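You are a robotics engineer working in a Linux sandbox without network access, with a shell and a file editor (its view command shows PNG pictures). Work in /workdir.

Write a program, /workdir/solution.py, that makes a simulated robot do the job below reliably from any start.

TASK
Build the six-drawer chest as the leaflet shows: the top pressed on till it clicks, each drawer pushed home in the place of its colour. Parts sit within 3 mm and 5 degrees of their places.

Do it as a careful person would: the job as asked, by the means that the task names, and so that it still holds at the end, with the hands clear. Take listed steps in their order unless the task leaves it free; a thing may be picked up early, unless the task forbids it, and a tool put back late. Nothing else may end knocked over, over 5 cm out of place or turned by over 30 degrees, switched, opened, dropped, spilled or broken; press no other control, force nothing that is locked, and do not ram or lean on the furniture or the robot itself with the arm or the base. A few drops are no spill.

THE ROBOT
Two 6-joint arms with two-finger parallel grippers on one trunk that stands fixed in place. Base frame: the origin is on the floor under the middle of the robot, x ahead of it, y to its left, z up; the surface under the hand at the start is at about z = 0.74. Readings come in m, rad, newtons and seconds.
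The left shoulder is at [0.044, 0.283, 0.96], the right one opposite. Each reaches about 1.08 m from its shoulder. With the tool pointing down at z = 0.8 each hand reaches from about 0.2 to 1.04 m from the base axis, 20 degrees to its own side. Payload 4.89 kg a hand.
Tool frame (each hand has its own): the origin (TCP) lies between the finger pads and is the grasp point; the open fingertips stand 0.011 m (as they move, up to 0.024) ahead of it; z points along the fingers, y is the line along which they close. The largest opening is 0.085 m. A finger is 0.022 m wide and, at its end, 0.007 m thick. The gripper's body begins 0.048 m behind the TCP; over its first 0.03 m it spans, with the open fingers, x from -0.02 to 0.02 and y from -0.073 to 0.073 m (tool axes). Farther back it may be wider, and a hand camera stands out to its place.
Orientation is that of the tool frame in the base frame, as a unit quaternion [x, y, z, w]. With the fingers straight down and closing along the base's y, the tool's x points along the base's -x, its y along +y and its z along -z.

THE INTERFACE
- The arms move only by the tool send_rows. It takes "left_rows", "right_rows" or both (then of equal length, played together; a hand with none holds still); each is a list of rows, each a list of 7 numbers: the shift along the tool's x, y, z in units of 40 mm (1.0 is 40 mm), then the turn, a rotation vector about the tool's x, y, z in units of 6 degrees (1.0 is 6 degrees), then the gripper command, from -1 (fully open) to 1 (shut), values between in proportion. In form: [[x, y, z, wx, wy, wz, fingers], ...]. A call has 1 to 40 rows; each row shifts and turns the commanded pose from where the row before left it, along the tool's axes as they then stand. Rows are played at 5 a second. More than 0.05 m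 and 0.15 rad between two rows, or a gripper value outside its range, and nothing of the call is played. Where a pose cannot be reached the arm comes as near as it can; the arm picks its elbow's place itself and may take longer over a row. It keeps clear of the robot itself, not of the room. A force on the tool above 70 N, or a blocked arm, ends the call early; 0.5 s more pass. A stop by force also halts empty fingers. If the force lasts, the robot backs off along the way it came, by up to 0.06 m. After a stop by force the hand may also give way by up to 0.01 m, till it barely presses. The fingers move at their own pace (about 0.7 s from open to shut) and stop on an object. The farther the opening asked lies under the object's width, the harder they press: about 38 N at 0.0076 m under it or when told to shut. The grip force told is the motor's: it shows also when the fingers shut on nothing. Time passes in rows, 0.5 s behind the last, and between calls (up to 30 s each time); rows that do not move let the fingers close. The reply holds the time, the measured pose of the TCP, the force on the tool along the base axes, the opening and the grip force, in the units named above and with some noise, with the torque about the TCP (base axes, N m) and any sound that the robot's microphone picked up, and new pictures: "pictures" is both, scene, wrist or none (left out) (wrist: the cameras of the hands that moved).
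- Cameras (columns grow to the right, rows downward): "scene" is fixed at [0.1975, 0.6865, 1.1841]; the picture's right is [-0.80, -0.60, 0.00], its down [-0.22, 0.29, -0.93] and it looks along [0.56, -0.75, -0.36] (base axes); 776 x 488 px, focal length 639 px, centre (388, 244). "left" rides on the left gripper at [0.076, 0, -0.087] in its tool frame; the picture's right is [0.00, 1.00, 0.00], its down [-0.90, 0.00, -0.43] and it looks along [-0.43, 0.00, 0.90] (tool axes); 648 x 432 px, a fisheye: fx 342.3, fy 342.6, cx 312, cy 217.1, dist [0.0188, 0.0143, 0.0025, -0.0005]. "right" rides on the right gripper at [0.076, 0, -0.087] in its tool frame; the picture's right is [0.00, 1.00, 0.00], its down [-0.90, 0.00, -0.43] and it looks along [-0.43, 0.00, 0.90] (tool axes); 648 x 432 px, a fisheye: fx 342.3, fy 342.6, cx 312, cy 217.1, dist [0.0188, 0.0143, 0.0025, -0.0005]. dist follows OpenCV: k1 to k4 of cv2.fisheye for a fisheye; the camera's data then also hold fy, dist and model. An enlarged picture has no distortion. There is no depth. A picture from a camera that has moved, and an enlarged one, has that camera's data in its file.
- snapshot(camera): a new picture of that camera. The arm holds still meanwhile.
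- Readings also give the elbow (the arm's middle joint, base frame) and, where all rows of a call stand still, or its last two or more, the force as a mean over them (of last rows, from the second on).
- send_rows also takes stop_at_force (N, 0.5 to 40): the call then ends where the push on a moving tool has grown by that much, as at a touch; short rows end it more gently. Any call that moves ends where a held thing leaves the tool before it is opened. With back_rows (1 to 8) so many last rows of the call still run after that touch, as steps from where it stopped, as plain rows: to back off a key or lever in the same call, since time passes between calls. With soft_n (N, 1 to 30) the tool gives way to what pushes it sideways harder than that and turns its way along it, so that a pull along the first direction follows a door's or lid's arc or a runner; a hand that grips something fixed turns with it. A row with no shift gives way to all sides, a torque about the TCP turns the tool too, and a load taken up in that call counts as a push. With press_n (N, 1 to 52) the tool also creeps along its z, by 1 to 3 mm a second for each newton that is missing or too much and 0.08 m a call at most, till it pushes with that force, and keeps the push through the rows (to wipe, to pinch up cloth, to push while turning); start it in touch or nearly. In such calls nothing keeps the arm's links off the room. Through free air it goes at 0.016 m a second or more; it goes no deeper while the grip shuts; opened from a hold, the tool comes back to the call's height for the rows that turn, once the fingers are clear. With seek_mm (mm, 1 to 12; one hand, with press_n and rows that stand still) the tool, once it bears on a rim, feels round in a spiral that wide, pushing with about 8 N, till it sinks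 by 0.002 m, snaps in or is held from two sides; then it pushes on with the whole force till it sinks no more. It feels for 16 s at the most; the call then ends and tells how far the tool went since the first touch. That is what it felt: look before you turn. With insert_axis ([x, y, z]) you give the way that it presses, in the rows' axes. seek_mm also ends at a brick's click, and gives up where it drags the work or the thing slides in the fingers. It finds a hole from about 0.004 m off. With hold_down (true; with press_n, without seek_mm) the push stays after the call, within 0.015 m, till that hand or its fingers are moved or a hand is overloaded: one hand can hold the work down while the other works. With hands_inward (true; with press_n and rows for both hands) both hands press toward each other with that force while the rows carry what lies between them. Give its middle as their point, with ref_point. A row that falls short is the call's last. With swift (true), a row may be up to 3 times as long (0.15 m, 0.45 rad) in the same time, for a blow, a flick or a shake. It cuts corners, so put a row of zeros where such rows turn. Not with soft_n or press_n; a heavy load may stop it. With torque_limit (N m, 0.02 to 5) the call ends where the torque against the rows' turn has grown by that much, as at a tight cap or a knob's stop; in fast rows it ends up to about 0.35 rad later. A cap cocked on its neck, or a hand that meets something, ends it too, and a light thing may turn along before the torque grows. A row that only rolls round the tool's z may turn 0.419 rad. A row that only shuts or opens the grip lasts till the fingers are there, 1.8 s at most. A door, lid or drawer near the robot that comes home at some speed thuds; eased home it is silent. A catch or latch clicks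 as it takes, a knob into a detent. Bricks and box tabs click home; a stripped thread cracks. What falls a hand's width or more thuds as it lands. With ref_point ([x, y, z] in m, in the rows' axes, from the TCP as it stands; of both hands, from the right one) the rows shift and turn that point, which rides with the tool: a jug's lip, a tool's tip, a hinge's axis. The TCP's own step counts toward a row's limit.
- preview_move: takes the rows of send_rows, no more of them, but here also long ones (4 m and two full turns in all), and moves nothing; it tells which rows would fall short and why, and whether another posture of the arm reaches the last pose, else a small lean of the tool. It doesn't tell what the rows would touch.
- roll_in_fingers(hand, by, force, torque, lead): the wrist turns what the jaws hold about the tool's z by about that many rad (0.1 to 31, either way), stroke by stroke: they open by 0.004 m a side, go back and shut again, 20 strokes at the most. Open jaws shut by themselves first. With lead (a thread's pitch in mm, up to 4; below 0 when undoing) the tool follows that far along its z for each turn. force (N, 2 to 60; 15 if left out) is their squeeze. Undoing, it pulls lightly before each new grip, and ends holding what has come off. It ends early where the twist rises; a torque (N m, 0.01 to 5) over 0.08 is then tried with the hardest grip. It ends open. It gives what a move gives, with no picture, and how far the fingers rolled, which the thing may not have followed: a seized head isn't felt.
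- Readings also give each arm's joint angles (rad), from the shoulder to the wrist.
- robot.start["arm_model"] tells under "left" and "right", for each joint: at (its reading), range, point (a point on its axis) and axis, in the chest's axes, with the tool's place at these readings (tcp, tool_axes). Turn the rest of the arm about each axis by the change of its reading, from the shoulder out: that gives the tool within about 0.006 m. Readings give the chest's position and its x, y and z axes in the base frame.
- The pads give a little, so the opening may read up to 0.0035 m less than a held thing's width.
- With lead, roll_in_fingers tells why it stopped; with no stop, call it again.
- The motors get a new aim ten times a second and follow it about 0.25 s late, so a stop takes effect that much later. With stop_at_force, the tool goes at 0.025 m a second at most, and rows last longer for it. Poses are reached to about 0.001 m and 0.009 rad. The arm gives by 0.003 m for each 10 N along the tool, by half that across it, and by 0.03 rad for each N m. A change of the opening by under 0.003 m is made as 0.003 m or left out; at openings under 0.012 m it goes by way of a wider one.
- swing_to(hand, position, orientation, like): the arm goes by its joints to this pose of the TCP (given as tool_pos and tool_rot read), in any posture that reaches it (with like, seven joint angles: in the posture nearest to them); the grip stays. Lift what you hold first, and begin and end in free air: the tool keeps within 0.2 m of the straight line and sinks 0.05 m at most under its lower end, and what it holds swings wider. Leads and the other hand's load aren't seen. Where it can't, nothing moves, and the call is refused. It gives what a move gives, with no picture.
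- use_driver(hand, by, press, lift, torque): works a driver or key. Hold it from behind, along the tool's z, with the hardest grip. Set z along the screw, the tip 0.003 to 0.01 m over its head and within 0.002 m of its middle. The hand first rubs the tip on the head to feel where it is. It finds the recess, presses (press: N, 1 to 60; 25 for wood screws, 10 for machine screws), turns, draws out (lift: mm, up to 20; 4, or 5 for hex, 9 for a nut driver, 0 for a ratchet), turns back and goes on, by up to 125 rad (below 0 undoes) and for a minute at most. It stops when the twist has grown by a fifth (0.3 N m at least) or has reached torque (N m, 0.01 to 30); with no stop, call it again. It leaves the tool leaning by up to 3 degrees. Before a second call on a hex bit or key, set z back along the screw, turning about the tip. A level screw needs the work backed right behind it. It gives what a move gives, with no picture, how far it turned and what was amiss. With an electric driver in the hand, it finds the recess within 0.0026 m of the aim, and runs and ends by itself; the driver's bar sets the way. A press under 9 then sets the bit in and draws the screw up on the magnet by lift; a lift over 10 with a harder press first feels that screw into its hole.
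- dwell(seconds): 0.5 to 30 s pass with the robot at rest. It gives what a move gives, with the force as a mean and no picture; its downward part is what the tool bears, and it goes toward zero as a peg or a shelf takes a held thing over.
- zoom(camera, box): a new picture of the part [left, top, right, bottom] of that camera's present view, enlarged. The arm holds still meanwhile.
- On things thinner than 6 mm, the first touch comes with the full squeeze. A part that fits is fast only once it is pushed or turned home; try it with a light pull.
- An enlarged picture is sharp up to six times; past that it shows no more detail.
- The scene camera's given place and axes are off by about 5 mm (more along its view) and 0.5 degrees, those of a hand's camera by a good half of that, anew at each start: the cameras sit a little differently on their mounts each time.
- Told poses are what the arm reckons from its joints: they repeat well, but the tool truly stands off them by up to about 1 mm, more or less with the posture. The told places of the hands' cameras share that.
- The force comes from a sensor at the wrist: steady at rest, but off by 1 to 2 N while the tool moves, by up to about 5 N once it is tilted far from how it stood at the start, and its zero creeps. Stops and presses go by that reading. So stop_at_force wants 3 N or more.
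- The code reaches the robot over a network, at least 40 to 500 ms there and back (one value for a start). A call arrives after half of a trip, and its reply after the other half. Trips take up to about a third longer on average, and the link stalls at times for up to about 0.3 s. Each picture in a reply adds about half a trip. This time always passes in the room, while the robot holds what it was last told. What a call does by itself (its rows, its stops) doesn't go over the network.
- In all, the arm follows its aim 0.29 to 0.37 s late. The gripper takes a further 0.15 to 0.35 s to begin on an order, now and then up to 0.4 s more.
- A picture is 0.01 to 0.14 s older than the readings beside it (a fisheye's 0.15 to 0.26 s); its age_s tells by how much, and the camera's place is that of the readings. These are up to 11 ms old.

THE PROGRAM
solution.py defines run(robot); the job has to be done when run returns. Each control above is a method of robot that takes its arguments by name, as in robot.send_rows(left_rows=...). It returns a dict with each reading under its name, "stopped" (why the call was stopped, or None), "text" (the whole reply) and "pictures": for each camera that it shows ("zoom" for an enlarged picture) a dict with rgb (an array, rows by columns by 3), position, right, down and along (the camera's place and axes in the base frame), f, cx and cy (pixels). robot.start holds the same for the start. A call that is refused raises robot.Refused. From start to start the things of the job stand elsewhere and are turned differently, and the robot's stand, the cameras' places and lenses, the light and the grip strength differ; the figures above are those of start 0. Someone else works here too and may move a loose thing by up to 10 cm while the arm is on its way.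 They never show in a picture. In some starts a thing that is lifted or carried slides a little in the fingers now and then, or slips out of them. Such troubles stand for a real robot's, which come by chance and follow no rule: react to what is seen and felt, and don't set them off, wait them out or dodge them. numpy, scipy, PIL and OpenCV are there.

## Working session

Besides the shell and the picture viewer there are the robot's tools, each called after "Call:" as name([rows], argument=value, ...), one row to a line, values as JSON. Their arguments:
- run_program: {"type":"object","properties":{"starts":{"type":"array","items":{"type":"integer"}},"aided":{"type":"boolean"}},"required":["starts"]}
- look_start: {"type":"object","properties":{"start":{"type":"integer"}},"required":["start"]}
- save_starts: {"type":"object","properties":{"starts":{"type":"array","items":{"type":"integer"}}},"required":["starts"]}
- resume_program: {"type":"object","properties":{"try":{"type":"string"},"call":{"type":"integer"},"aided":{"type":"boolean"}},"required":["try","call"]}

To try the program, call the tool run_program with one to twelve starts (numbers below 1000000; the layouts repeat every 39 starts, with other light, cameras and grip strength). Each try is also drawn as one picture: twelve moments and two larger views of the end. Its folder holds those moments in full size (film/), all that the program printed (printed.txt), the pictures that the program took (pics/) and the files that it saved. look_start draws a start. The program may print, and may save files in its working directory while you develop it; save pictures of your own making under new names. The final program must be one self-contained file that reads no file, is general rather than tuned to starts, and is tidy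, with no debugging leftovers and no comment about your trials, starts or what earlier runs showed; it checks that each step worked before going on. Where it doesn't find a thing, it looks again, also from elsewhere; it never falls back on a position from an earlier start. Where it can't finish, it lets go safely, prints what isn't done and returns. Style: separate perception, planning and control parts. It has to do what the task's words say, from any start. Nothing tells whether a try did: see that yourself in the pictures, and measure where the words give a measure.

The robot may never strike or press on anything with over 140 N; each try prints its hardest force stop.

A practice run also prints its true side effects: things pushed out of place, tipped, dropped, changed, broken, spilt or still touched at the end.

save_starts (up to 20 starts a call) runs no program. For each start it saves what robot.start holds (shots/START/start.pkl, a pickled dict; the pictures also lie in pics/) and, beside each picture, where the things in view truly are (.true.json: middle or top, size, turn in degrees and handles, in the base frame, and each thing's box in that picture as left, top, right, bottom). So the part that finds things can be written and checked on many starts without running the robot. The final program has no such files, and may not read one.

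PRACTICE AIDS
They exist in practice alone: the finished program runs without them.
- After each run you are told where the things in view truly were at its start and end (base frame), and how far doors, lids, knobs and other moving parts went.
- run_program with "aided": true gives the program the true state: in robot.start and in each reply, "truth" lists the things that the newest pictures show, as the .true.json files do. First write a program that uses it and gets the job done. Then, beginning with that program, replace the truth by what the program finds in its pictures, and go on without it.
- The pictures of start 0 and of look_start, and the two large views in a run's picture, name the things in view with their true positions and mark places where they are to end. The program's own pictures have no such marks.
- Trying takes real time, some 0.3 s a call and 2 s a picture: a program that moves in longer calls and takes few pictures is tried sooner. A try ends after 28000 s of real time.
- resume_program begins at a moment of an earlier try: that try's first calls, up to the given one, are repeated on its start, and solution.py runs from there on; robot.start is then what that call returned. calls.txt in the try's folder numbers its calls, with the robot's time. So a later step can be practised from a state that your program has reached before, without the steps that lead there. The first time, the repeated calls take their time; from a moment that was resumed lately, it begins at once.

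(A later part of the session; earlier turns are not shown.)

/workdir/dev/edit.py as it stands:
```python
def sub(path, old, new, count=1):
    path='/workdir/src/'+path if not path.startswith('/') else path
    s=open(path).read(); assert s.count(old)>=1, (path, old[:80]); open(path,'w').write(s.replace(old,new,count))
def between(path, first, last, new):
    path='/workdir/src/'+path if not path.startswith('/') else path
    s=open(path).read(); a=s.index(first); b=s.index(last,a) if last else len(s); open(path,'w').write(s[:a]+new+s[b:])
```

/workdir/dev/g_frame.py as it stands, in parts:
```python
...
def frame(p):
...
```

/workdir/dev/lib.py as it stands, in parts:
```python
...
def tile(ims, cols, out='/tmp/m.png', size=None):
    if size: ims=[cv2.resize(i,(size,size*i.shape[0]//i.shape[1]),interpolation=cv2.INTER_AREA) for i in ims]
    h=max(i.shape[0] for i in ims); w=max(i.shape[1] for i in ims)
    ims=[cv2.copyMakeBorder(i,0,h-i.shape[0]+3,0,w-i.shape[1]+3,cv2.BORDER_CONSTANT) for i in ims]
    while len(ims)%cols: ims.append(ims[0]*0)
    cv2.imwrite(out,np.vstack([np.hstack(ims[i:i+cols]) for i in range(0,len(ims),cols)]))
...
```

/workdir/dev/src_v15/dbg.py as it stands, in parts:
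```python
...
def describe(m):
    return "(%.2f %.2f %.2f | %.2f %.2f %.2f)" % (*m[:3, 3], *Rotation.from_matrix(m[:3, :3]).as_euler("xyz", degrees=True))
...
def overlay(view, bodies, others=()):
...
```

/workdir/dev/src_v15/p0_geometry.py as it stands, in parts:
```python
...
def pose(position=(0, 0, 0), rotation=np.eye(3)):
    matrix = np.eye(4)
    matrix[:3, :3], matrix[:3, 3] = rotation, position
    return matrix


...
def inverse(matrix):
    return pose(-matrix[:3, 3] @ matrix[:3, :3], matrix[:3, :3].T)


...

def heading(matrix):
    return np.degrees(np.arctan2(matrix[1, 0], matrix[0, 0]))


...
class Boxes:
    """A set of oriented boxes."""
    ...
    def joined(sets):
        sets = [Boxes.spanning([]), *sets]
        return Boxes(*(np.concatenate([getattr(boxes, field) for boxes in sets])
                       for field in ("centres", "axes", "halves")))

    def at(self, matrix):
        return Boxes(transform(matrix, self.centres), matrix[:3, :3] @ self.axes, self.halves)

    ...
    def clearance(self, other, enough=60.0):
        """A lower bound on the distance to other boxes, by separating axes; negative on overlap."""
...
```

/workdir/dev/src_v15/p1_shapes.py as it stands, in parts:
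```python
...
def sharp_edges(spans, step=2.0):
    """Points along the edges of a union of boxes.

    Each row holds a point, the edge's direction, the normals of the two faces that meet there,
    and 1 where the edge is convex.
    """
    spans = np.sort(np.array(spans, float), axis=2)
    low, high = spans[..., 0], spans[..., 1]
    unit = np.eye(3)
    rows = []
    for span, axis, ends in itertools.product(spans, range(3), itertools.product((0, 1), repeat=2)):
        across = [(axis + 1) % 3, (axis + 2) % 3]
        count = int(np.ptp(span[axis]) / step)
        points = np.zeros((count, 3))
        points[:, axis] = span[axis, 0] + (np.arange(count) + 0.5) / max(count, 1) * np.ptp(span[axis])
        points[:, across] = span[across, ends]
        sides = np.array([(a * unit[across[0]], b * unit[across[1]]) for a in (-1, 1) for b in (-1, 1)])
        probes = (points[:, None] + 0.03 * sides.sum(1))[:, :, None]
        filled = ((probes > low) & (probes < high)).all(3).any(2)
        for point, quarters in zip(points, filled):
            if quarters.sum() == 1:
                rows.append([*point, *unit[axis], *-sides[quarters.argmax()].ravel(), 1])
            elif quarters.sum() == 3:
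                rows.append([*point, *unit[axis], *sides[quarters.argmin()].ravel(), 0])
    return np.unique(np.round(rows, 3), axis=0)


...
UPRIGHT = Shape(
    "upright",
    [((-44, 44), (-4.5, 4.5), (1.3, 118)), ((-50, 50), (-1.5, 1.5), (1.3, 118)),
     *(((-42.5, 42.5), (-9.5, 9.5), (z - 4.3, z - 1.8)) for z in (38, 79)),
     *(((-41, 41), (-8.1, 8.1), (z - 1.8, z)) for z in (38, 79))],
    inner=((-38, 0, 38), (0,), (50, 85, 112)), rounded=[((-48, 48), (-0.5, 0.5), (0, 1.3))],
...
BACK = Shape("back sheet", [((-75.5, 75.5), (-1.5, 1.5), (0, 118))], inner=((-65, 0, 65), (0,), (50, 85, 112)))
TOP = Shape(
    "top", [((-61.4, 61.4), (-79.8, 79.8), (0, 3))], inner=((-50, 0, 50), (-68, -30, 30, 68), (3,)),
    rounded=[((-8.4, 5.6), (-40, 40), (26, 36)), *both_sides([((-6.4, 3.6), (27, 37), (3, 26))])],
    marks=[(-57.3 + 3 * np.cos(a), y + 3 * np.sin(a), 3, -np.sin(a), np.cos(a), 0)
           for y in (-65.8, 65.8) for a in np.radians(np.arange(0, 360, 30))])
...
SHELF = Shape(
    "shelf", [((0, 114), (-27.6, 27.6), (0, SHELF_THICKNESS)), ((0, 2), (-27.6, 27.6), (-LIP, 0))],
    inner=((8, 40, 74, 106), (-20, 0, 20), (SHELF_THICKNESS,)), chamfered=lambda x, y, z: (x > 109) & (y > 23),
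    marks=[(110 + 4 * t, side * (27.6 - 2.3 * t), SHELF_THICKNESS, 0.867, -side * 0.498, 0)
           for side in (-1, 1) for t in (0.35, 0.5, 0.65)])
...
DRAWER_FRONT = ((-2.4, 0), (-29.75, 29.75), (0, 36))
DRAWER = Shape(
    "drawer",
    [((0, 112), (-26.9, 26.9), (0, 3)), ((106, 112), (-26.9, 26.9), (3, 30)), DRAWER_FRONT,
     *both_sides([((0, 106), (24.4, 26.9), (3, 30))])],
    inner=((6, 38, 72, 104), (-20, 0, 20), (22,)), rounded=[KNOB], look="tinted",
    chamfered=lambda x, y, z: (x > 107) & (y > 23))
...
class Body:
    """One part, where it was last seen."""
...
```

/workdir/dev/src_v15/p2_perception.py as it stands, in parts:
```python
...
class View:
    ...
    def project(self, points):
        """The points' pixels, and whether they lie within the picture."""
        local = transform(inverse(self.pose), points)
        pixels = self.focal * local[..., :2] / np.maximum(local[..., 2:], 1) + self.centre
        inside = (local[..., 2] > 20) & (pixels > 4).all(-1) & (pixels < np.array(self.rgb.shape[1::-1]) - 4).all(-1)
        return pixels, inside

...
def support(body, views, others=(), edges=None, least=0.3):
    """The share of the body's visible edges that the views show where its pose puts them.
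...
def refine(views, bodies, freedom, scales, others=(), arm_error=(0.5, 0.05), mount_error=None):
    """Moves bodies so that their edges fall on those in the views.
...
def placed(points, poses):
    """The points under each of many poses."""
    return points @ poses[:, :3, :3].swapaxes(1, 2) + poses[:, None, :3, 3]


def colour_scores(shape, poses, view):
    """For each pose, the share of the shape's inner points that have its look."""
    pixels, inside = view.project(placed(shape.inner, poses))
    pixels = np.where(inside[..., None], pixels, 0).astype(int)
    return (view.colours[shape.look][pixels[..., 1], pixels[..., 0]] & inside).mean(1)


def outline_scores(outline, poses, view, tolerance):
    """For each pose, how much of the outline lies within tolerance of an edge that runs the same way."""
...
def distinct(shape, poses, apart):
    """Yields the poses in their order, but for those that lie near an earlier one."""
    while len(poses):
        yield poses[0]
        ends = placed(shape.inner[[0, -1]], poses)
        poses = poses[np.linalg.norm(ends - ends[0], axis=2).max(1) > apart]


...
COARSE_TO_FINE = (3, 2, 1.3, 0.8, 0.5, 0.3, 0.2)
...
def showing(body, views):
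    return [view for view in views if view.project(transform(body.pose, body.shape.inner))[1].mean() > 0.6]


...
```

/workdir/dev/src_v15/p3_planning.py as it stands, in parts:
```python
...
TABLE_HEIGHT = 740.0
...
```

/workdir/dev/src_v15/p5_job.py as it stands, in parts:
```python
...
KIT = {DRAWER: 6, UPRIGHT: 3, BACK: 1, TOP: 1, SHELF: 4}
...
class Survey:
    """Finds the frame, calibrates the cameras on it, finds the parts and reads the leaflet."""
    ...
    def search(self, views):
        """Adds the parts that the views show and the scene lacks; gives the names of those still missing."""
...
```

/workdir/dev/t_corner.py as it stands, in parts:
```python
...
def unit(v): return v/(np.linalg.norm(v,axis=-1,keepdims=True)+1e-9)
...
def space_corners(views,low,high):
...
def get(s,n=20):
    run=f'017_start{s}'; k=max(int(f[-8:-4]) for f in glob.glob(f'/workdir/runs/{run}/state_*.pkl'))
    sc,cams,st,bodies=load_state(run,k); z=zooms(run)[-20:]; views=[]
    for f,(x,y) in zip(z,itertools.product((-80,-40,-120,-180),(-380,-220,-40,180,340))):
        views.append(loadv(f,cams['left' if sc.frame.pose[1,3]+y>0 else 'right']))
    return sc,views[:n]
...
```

View /tmp/m.png

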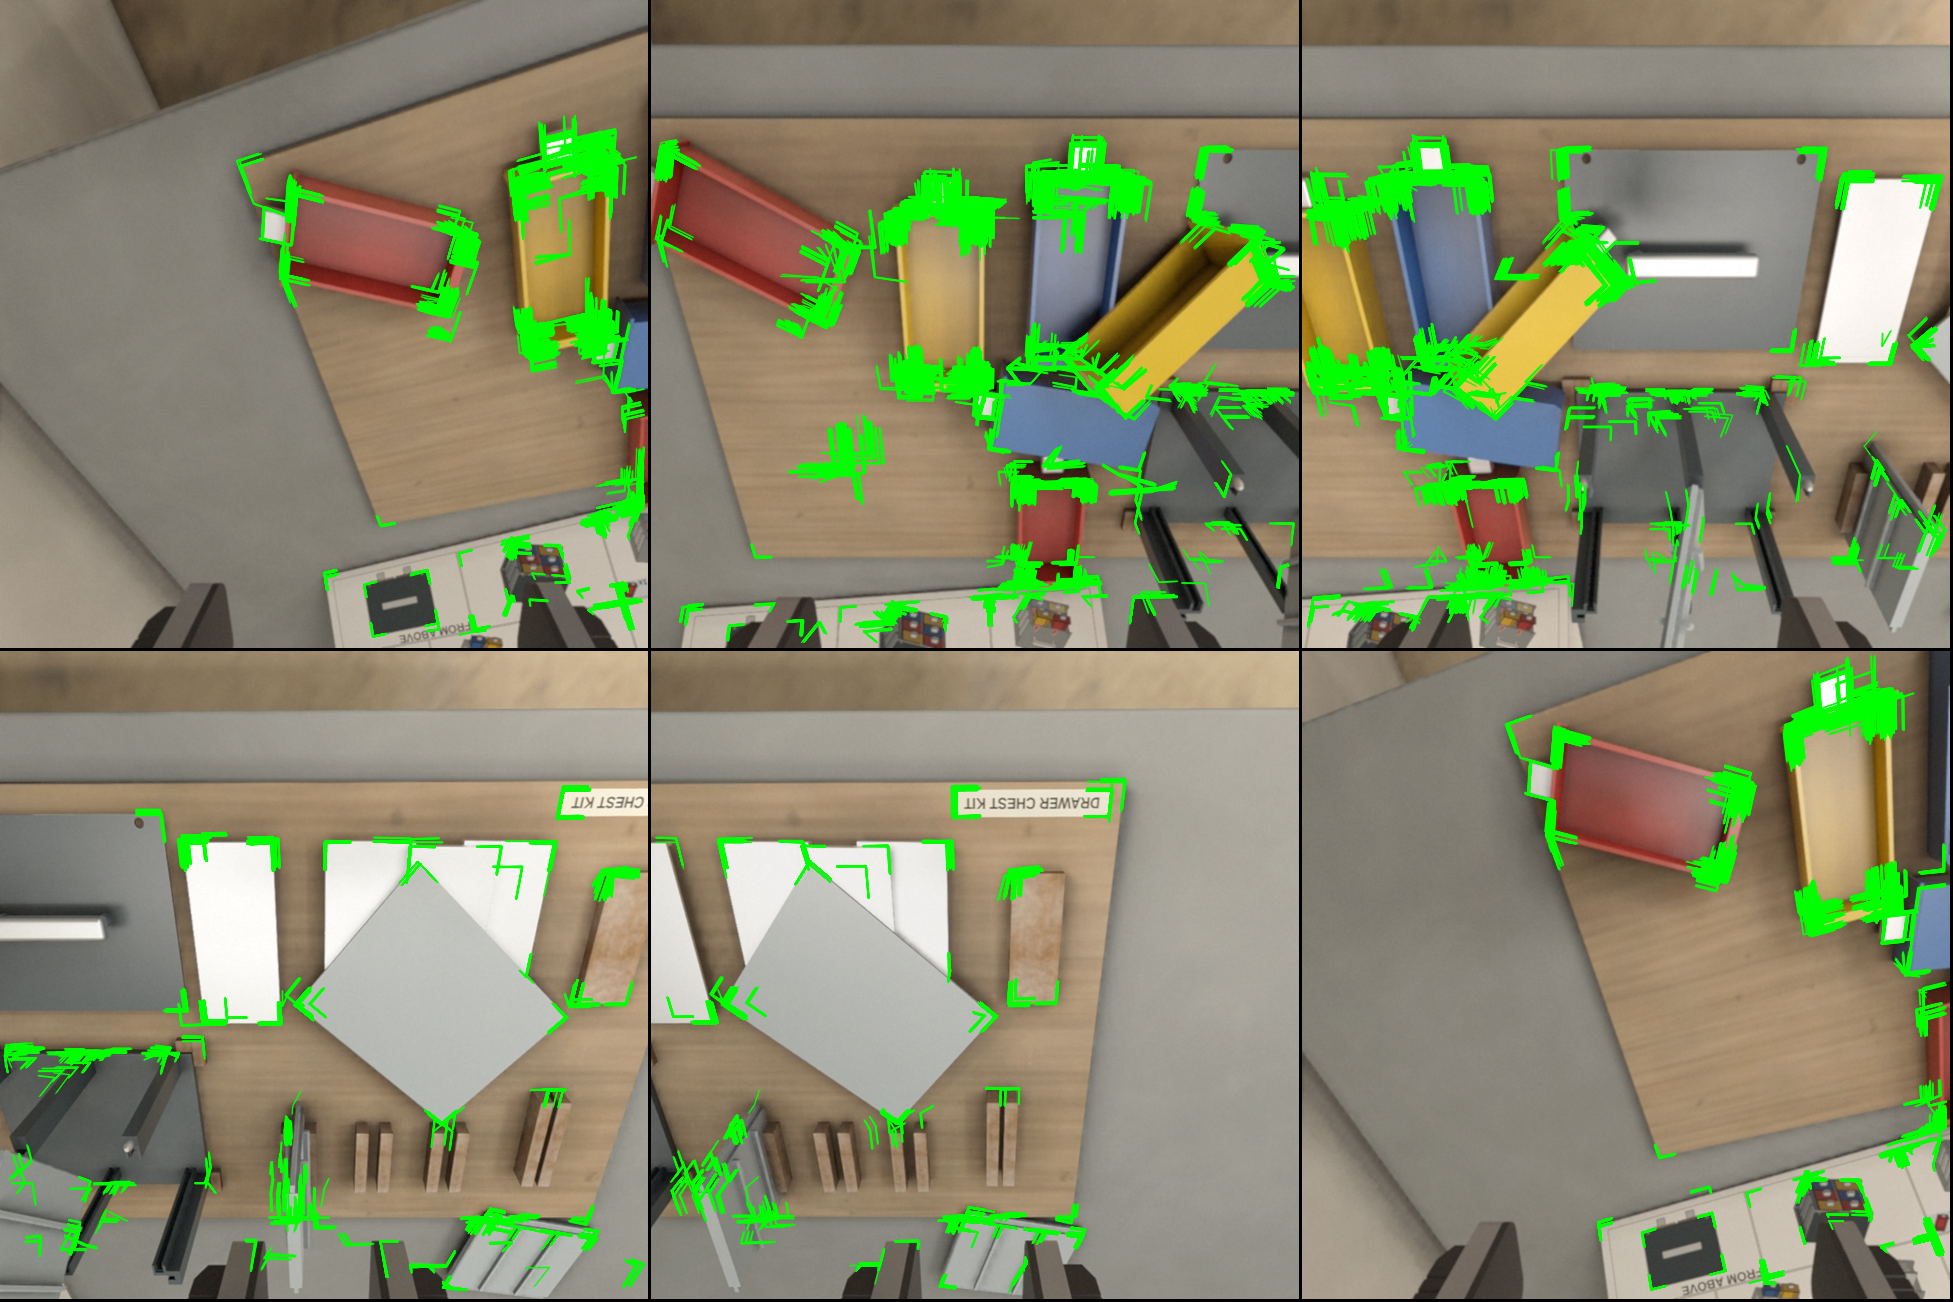

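```bash
cd /workdir; python3 - <<'E'
exec(open('dev/edit.py').read())
sub('p0_geometry.py','''def heading(matrix):''','''def unit(vectors):
    return vectors / (np.linalg.norm(vectors, axis=-1, keepdims=True) + 1e-9)


def heading(matrix):''')
sub('p1_shapes.py','''    unit = np.eye(3)
    rows = []''','''    axes = np.eye(3)
    rows = []''')
s=open('src/p1_shapes.py').read().replace('unit[','axes['); open('src/p1_shapes.py','w').write(s)
E
cat > dev/t_fallen.py <<'E'
__name__='x'
exec(open('/workdir/dev/t_corner.py').read())
BLOCKS={UPRIGHT:[((-44,44),(-4.5,4.5),(1.3,118)),((-50,50),(-1.5,1.5),(1.3,118))],BACK:[((-75.5,75.5),(-1.5,1.5),(0,118))],TOP:[((-61.4,61.4),(-79.8,79.8),(0,3))],
 SHELF:[((0,114),(-27.6,27.6),(0,3))],DRAWER:[((0,112),(-26.9,26.9),(0,30)),DRAWER_FRONT]}
def frames(shape):
    out=[]
    for span in BLOCKS[shape]:
        span=np.array(span,float); long=np.flatnonzero(np.ptp(span,axis=1)>25)
        for ends in itertools.product((0,1),repeat=3):
            inward=np.diag(1-2.*np.array(ends))
            for a,b in itertools.permutations(long,2):
                out.append(inverse(pose(span[range(3),ends],np.array([inward[a],inward[b],np.cross(inward[a],inward[b])]).T)))
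    return np.array(out)
def dedupe(C):
    key=np.rint(np.hstack([C[:,:3,3]/3,C[:,:3,:2].reshape(-1,6)*8]))
    _,inv,n=np.unique(key,axis=0,return_inverse=True,return_counts=True)
    S=np.zeros((len(n),4,4)); np.add.at(S,inv,C); S/=n[:,None,None]
    S[:,:3,:3]=Rotation.from_matrix(S[:,:3,:3]).as_matrix()
    return S,n
def rank_mean(shape,poses,views,tol=2.5):
    def scores(score):
        tot=np.zeros(len(poses)); cnt=np.zeros(len(poses))
        for view in views:
            shown=np.flatnonzero(view.project(placed(shape.inner[[0,-1]],poses))[1].all(1))
            for batch in np.array_split(shown,len(shown)//2000+1):
                tot[batch]+=score(poses[batch],view); cnt[batch]+=1
        return tot/np.maximum(cnt,2)
    poses=poses[scores(lambda b,v:colour_scores(shape,b,v))>=0.6]
    for points,keep in((24,3000),(200,3000)):
        sc=scores(lambda b,v:outline_scores(shape.outline[:points],b,v,tol)); order=np.argsort(-sc); poses=poses[order[:keep]]
    return poses,sc[order[:keep]]
def fit_free(body,views,others):
    views=showing(body,views)
    refine(views,[body],{body:((6,)*6,body.shape.centre)},COARSE_TO_FINE,others)
    return support(body,views,others) if len(views)>1 else 0
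s=int(sys.argv[1]); sc,views=get(s,int(sys.argv[2])); t=time.time(); f=sc.frame.pose[:3,3]
debug_print=lambda *a:None
sc.parts=[]
class C_: scene=sc
Survey(C_).search(views[:5])
for p in sc.parts: print('level',p.name,describe(inverse(sc.frame.pose)@p.pose),round(support(p,showing(p,views),sc.bodies),2))
sc.parts=[p for p in sc.parts if support(p,showing(p,views),sc.bodies)>0.7]
print('t',time.time()-t)
C,pc=space_corners(views,f+(-350,-650,-16),f+(330,650,260)); C,n=dedupe(C); print(len(C),(n>1).sum())
known=Boxes.joined([sc.leaflet,*(b.hull for b in sc.bodies)])
loc=np.abs(np.einsum('mij,nmi->nmj',known.axes,C[:,None,:3,3]-known.centres))-known.halves
C=C[(loc.max(2).min(1)>1.5)&(n>1)]; print(len(C),time.time()-t)
cands=[]
for shape,count in KIT.items():
    count-=sum(p.shape is shape for p in sc.parts)
    if not count: continue
    P=(C[:,None]@frames(shape)).reshape(-1,4,4)
    P=P[placed(shape.inner,P)[...,2].min(1)>TABLE_HEIGHT-3]; n0=len(P)
    P,scs=rank_mean(shape,P,views); print(shape.name,count,n0,'t',round(time.time()-t))
    for st in itertools.islice(distinct(shape,P,12),6+3*count):
        b=Body(shape,st); r=fit_free(b,views,sc.bodies); cands.append(b)
        print('   ',round(r,2),round(scs[np.argmax((P==st).all((1,2)))],2),describe(inverse(sc.frame.pose)@b.pose),len(showing(b,views)))
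new=[]
while cands:
    taken=Boxes.joined(b.shape.solid.at(b.pose) for b in sc.bodies)
    cands=[b for b in cands if b.shape.solid.at(b.pose).clearance(taken)>-2 and sum(p.shape is b.shape for p in sc.parts)<KIT[b.shape] and len(showing(b,views))>1]
    if not cands: break
    rs=[support(b,showing(b,views),sc.bodies) for b in cands]; b=cands[np.argmax(rs)]
    if max(rs)<0.5: break
    print('ACCEPT',b.name,round(max(rs),2),describe(inverse(sc.frame.pose)@b.pose)); sc.parts.append(b); new.append(b)
print('missing',{sh.name:c-sum(p.shape is sh for p in sc.parts) for sh,c in KIT.items()},'t',time.time()-t)
tile([overlay(v,new,sc.bodies) for v in views[1:4]+views[6:9]],3)
E
python3 dev/t_fallen.py 6 10
```

```text
level yellow drawer (-184.43 -241.94 0.52 | 0.00 0.00 -0.06) 0.77
level red drawer (-194.37 -407.03 0.82 | 0.00 0.00 62.07) 0.84
level red drawer (4.81 -158.51 -0.07 | 0.00 0.00 1.91) 0.78
level blue drawer (-202.00 -155.85 0.75 | 0.00 0.00 -0.48) 0.63
level upright (34.76 160.65 -0.23 | 0.05 -0.13 0.02) 0.62
level back sheet (-232.92 -215.66 -0.08 | 0.92 0.00 -90.07) 0.43
level top (-154.00 0.85 1.02 | 0.00 0.00 -0.19) 0.68
level shelf (-200.75 122.38 12.05 | 0.00 0.00 -0.02) 0.62
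level shelf (94.51 190.18 13.36 | -0.00 -0.00 179.85) 0.33
level shelf (125.89 318.01 11.83 | 0.00 0.00 79.03) 0.47
t 49.802987575531006
5448 4237
3301 50.95125985145569
drawer 3 149552 t 54
    0.95 0.92 (-184.38 -241.80 1.01 | -0.07 -0.19 -0.06) 6
    0.67 0.9 (-151.48 -54.07 33.18 | 76.71 -14.60 -47.46) 4
    0.82 0.89 (3.98 -158.03 1.27 | 0.57 0.16 1.86) 4
    0.92 0.88 (-194.66 -406.60 33.06 | 179.40 0.02 62.12) 4
    0.81 0.85 (4.75 -158.36 -0.05 | 0.36 -0.13 1.86) 4
    0.92 0.85 (-184.50 -241.96 1.32 | -0.02 -0.04 -0.04) 6
    0.5 0.83 (-80.72 -131.18 59.23 | -76.73 11.25 133.21) 4
    0.54 0.83 (4.75 -158.23 26.98 | 179.26 -1.86 2.07) 4
    0.96 0.83 (-184.37 -241.83 0.92 | -0.08 -0.22 -0.04) 6
    0.93 0.8 (-194.34 -406.87 1.24 | -0.23 0.24 62.15) 4
    0.76 0.8 (-77.33 -241.85 1.69 | 0.00 0.16 180.00) 6
    0.91 0.8 (-194.63 -406.61 32.93 | 179.34 0.00 62.13) 4
    0.83 0.79 (5.52 -158.39 -0.66 | 0.37 -0.03 1.71) 4
    0.74 0.79 (-201.82 -155.95 1.00 | -0.18 -0.23 -0.47) 4
    0.54 0.78 (113.00 -155.57 -3.54 | 0.84 -2.21 -178.34) 4
upright 3 91092 t 58
    0.64 0.76 (33.74 160.38 119.39 | -179.86 0.07 -179.94) 7
    0.7 0.75 (34.73 160.66 -0.45 | 0.05 -0.14 0.05) 7
    0.7 0.73 (34.73 160.66 -0.46 | -0.05 0.14 -179.94) 7
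    0.64 0.71 (33.74 160.38 119.40 | 179.86 -0.08 0.06) 7
    0.45 0.62 (93.91 -233.14 72.95 | -137.28 -13.14 -96.38) 5
    0.45 0.61 (93.73 -233.17 73.16 | 137.27 13.17 83.59) 5
    0.61 0.61 (33.95 160.65 4.85 | -0.07 -0.15 -0.00) 7
    0.55 0.6 (145.98 314.61 5.49 | 97.68 0.13 163.03) 5
    0.42 0.59 (73.34 -227.38 97.10 | -137.05 -11.39 -98.84) 5
    0.4 0.59 (175.76 -257.25 -14.09 | -43.33 11.06 85.06) 5
    0.41 0.59 (176.07 -256.30 -14.53 | 43.27 -10.65 -94.62) 5
    0.7 0.58 (34.82 160.63 -0.42 | 0.05 -0.17 0.06) 7
    0.4 0.58 (115.55 -303.92 55.53 | 107.61 -47.23 162.22) 6
    0.41 0.58 (119.47 -305.48 50.37 | 110.90 -45.62 157.69) 6
    0.43 0.57 (151.28 -251.59 13.61 | -43.17 14.48 81.64) 6
back sheet 1 43360 t 62
    0.85 0.97 (-52.30 219.16 17.13 | 88.14 -1.27 -130.71) 5
    0.85 0.97 (-52.30 219.16 17.13 | -88.14 1.27 49.29) 5
    0.85 0.9 (-141.64 296.15 20.95 | -91.86 -1.27 -130.71) 5
    0.85 0.89 (-141.64 296.15 20.95 | 91.86 1.27 49.29) 5
    0.85 0.81 (-52.30 219.16 17.17 | 88.14 -1.27 -130.71) 5
    0.85 0.76 (-52.30 219.16 17.17 | -88.14 1.27 49.29) 5
    0.85 0.76 (-52.30 219.16 17.15 | 88.14 -1.27 -130.71) 5
    0.85 0.75 (-52.30 219.16 17.15 | -88.14 1.27 49.29) 5
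    0.62 0.75 (146.93 -277.73 5.08 | -40.29 13.45 83.99) 5
top 1 42052 t 65
    0.67 0.83 (-92.74 259.38 14.19 | 174.86 1.77 -40.63) 5
    0.85 0.82 (-153.95 0.72 4.14 | -179.61 0.15 179.80) 5
    0.62 0.79 (98.41 -273.33 65.72 | 157.03 46.85 -24.92) 5
    0.85 0.76 (-153.95 0.72 4.15 | 179.61 -0.15 -0.20) 5
    0.72 0.76 (-92.49 260.67 4.14 | -3.02 2.41 -40.82) 5
    0.75 0.75 (-92.31 260.69 7.14 | -176.95 -2.40 139.18) 5
    0.64 0.75 (-92.97 259.32 10.82 | 5.03 -1.75 139.38) 5
    0.79 0.73 (-153.94 0.69 1.17 | 0.40 0.16 179.80) 5
    0.61 0.73 (98.46 -272.80 65.60 | -157.17 -46.90 155.26) 5
shelf 4 46246 t 68
    0.75 0.93 (-86.00 122.21 15.99 | 179.36 0.38 180.00) 5
    0.97 0.92 (-200.53 122.28 11.73 | 0.64 -0.33 -0.02) 5
    0.83 0.9 (-201.10 122.26 14.74 | -179.34 -0.52 -0.03) 5
    0.92 0.88 (-86.65 122.24 12.47 | -0.62 0.21 -180.00) 5
    0.71 0.8 (-204.01 -156.16 29.49 | 172.52 -1.13 -0.43) 4
    0.8 0.78 (147.66 -284.08 7.66 | -130.28 -2.82 97.98) 6
    0.55 0.78 (159.41 -275.15 -4.50 | 47.88 -13.07 111.33) 6
    0.57 0.78 (125.33 -179.99 18.24 | 130.18 9.11 -73.87) 6
    0.97 0.77 (-200.53 122.30 11.64 | 0.71 -0.34 -0.02) 5
    0.75 0.77 (-88.90 -156.36 25.90 | -0.72 1.01 179.66) 4
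    0.7 0.77 (-202.68 -155.33 20.10 | -7.08 -1.59 -0.40) 4
    0.57 0.76 (-204.70 -157.91 18.81 | 156.20 1.98 -0.22) 4
    0.78 0.76 (-203.90 -155.74 27.91 | -178.85 -1.72 -0.40) 4
    0.8 0.76 (-202.78 -155.66 23.62 | 0.91 -1.21 -0.36) 4
    0.69 0.76 (-203.98 -156.21 20.02 | -170.15 -0.47 -0.35) 4
    0.59 0.75 (-88.76 -159.64 16.04 | 23.76 0.83 179.79) 4
    0.56 0.75 (-88.86 -157.08 28.43 | -168.16 0.49 179.60) 4
    0.79 0.74 (144.76 -303.85 15.03 | -132.91 -0.61 96.13) 5
ACCEPT shelf 0.79 (144.76 -303.85 15.03 | -132.91 -0.61 96.13)
ACCEPT shelf 0.78 (-200.53 122.28 11.73 | 0.64 -0.33 -0.02)
ACCEPT back sheet 0.77 (-52.30 219.16 17.13 | -88.14 1.27 49.29)
ACCEPT top 0.64 (-153.95 0.72 4.15 | 179.61 -0.15 -0.20)
ACCEPT upright 0.6 (34.82 160.63 -0.42 | 0.05 -0.17 0.06)
missing {'drawer': 3, 'upright': 2, 'back sheet': 0, 'top': 0, 'shelf': 2} t 72.20727205276489
```

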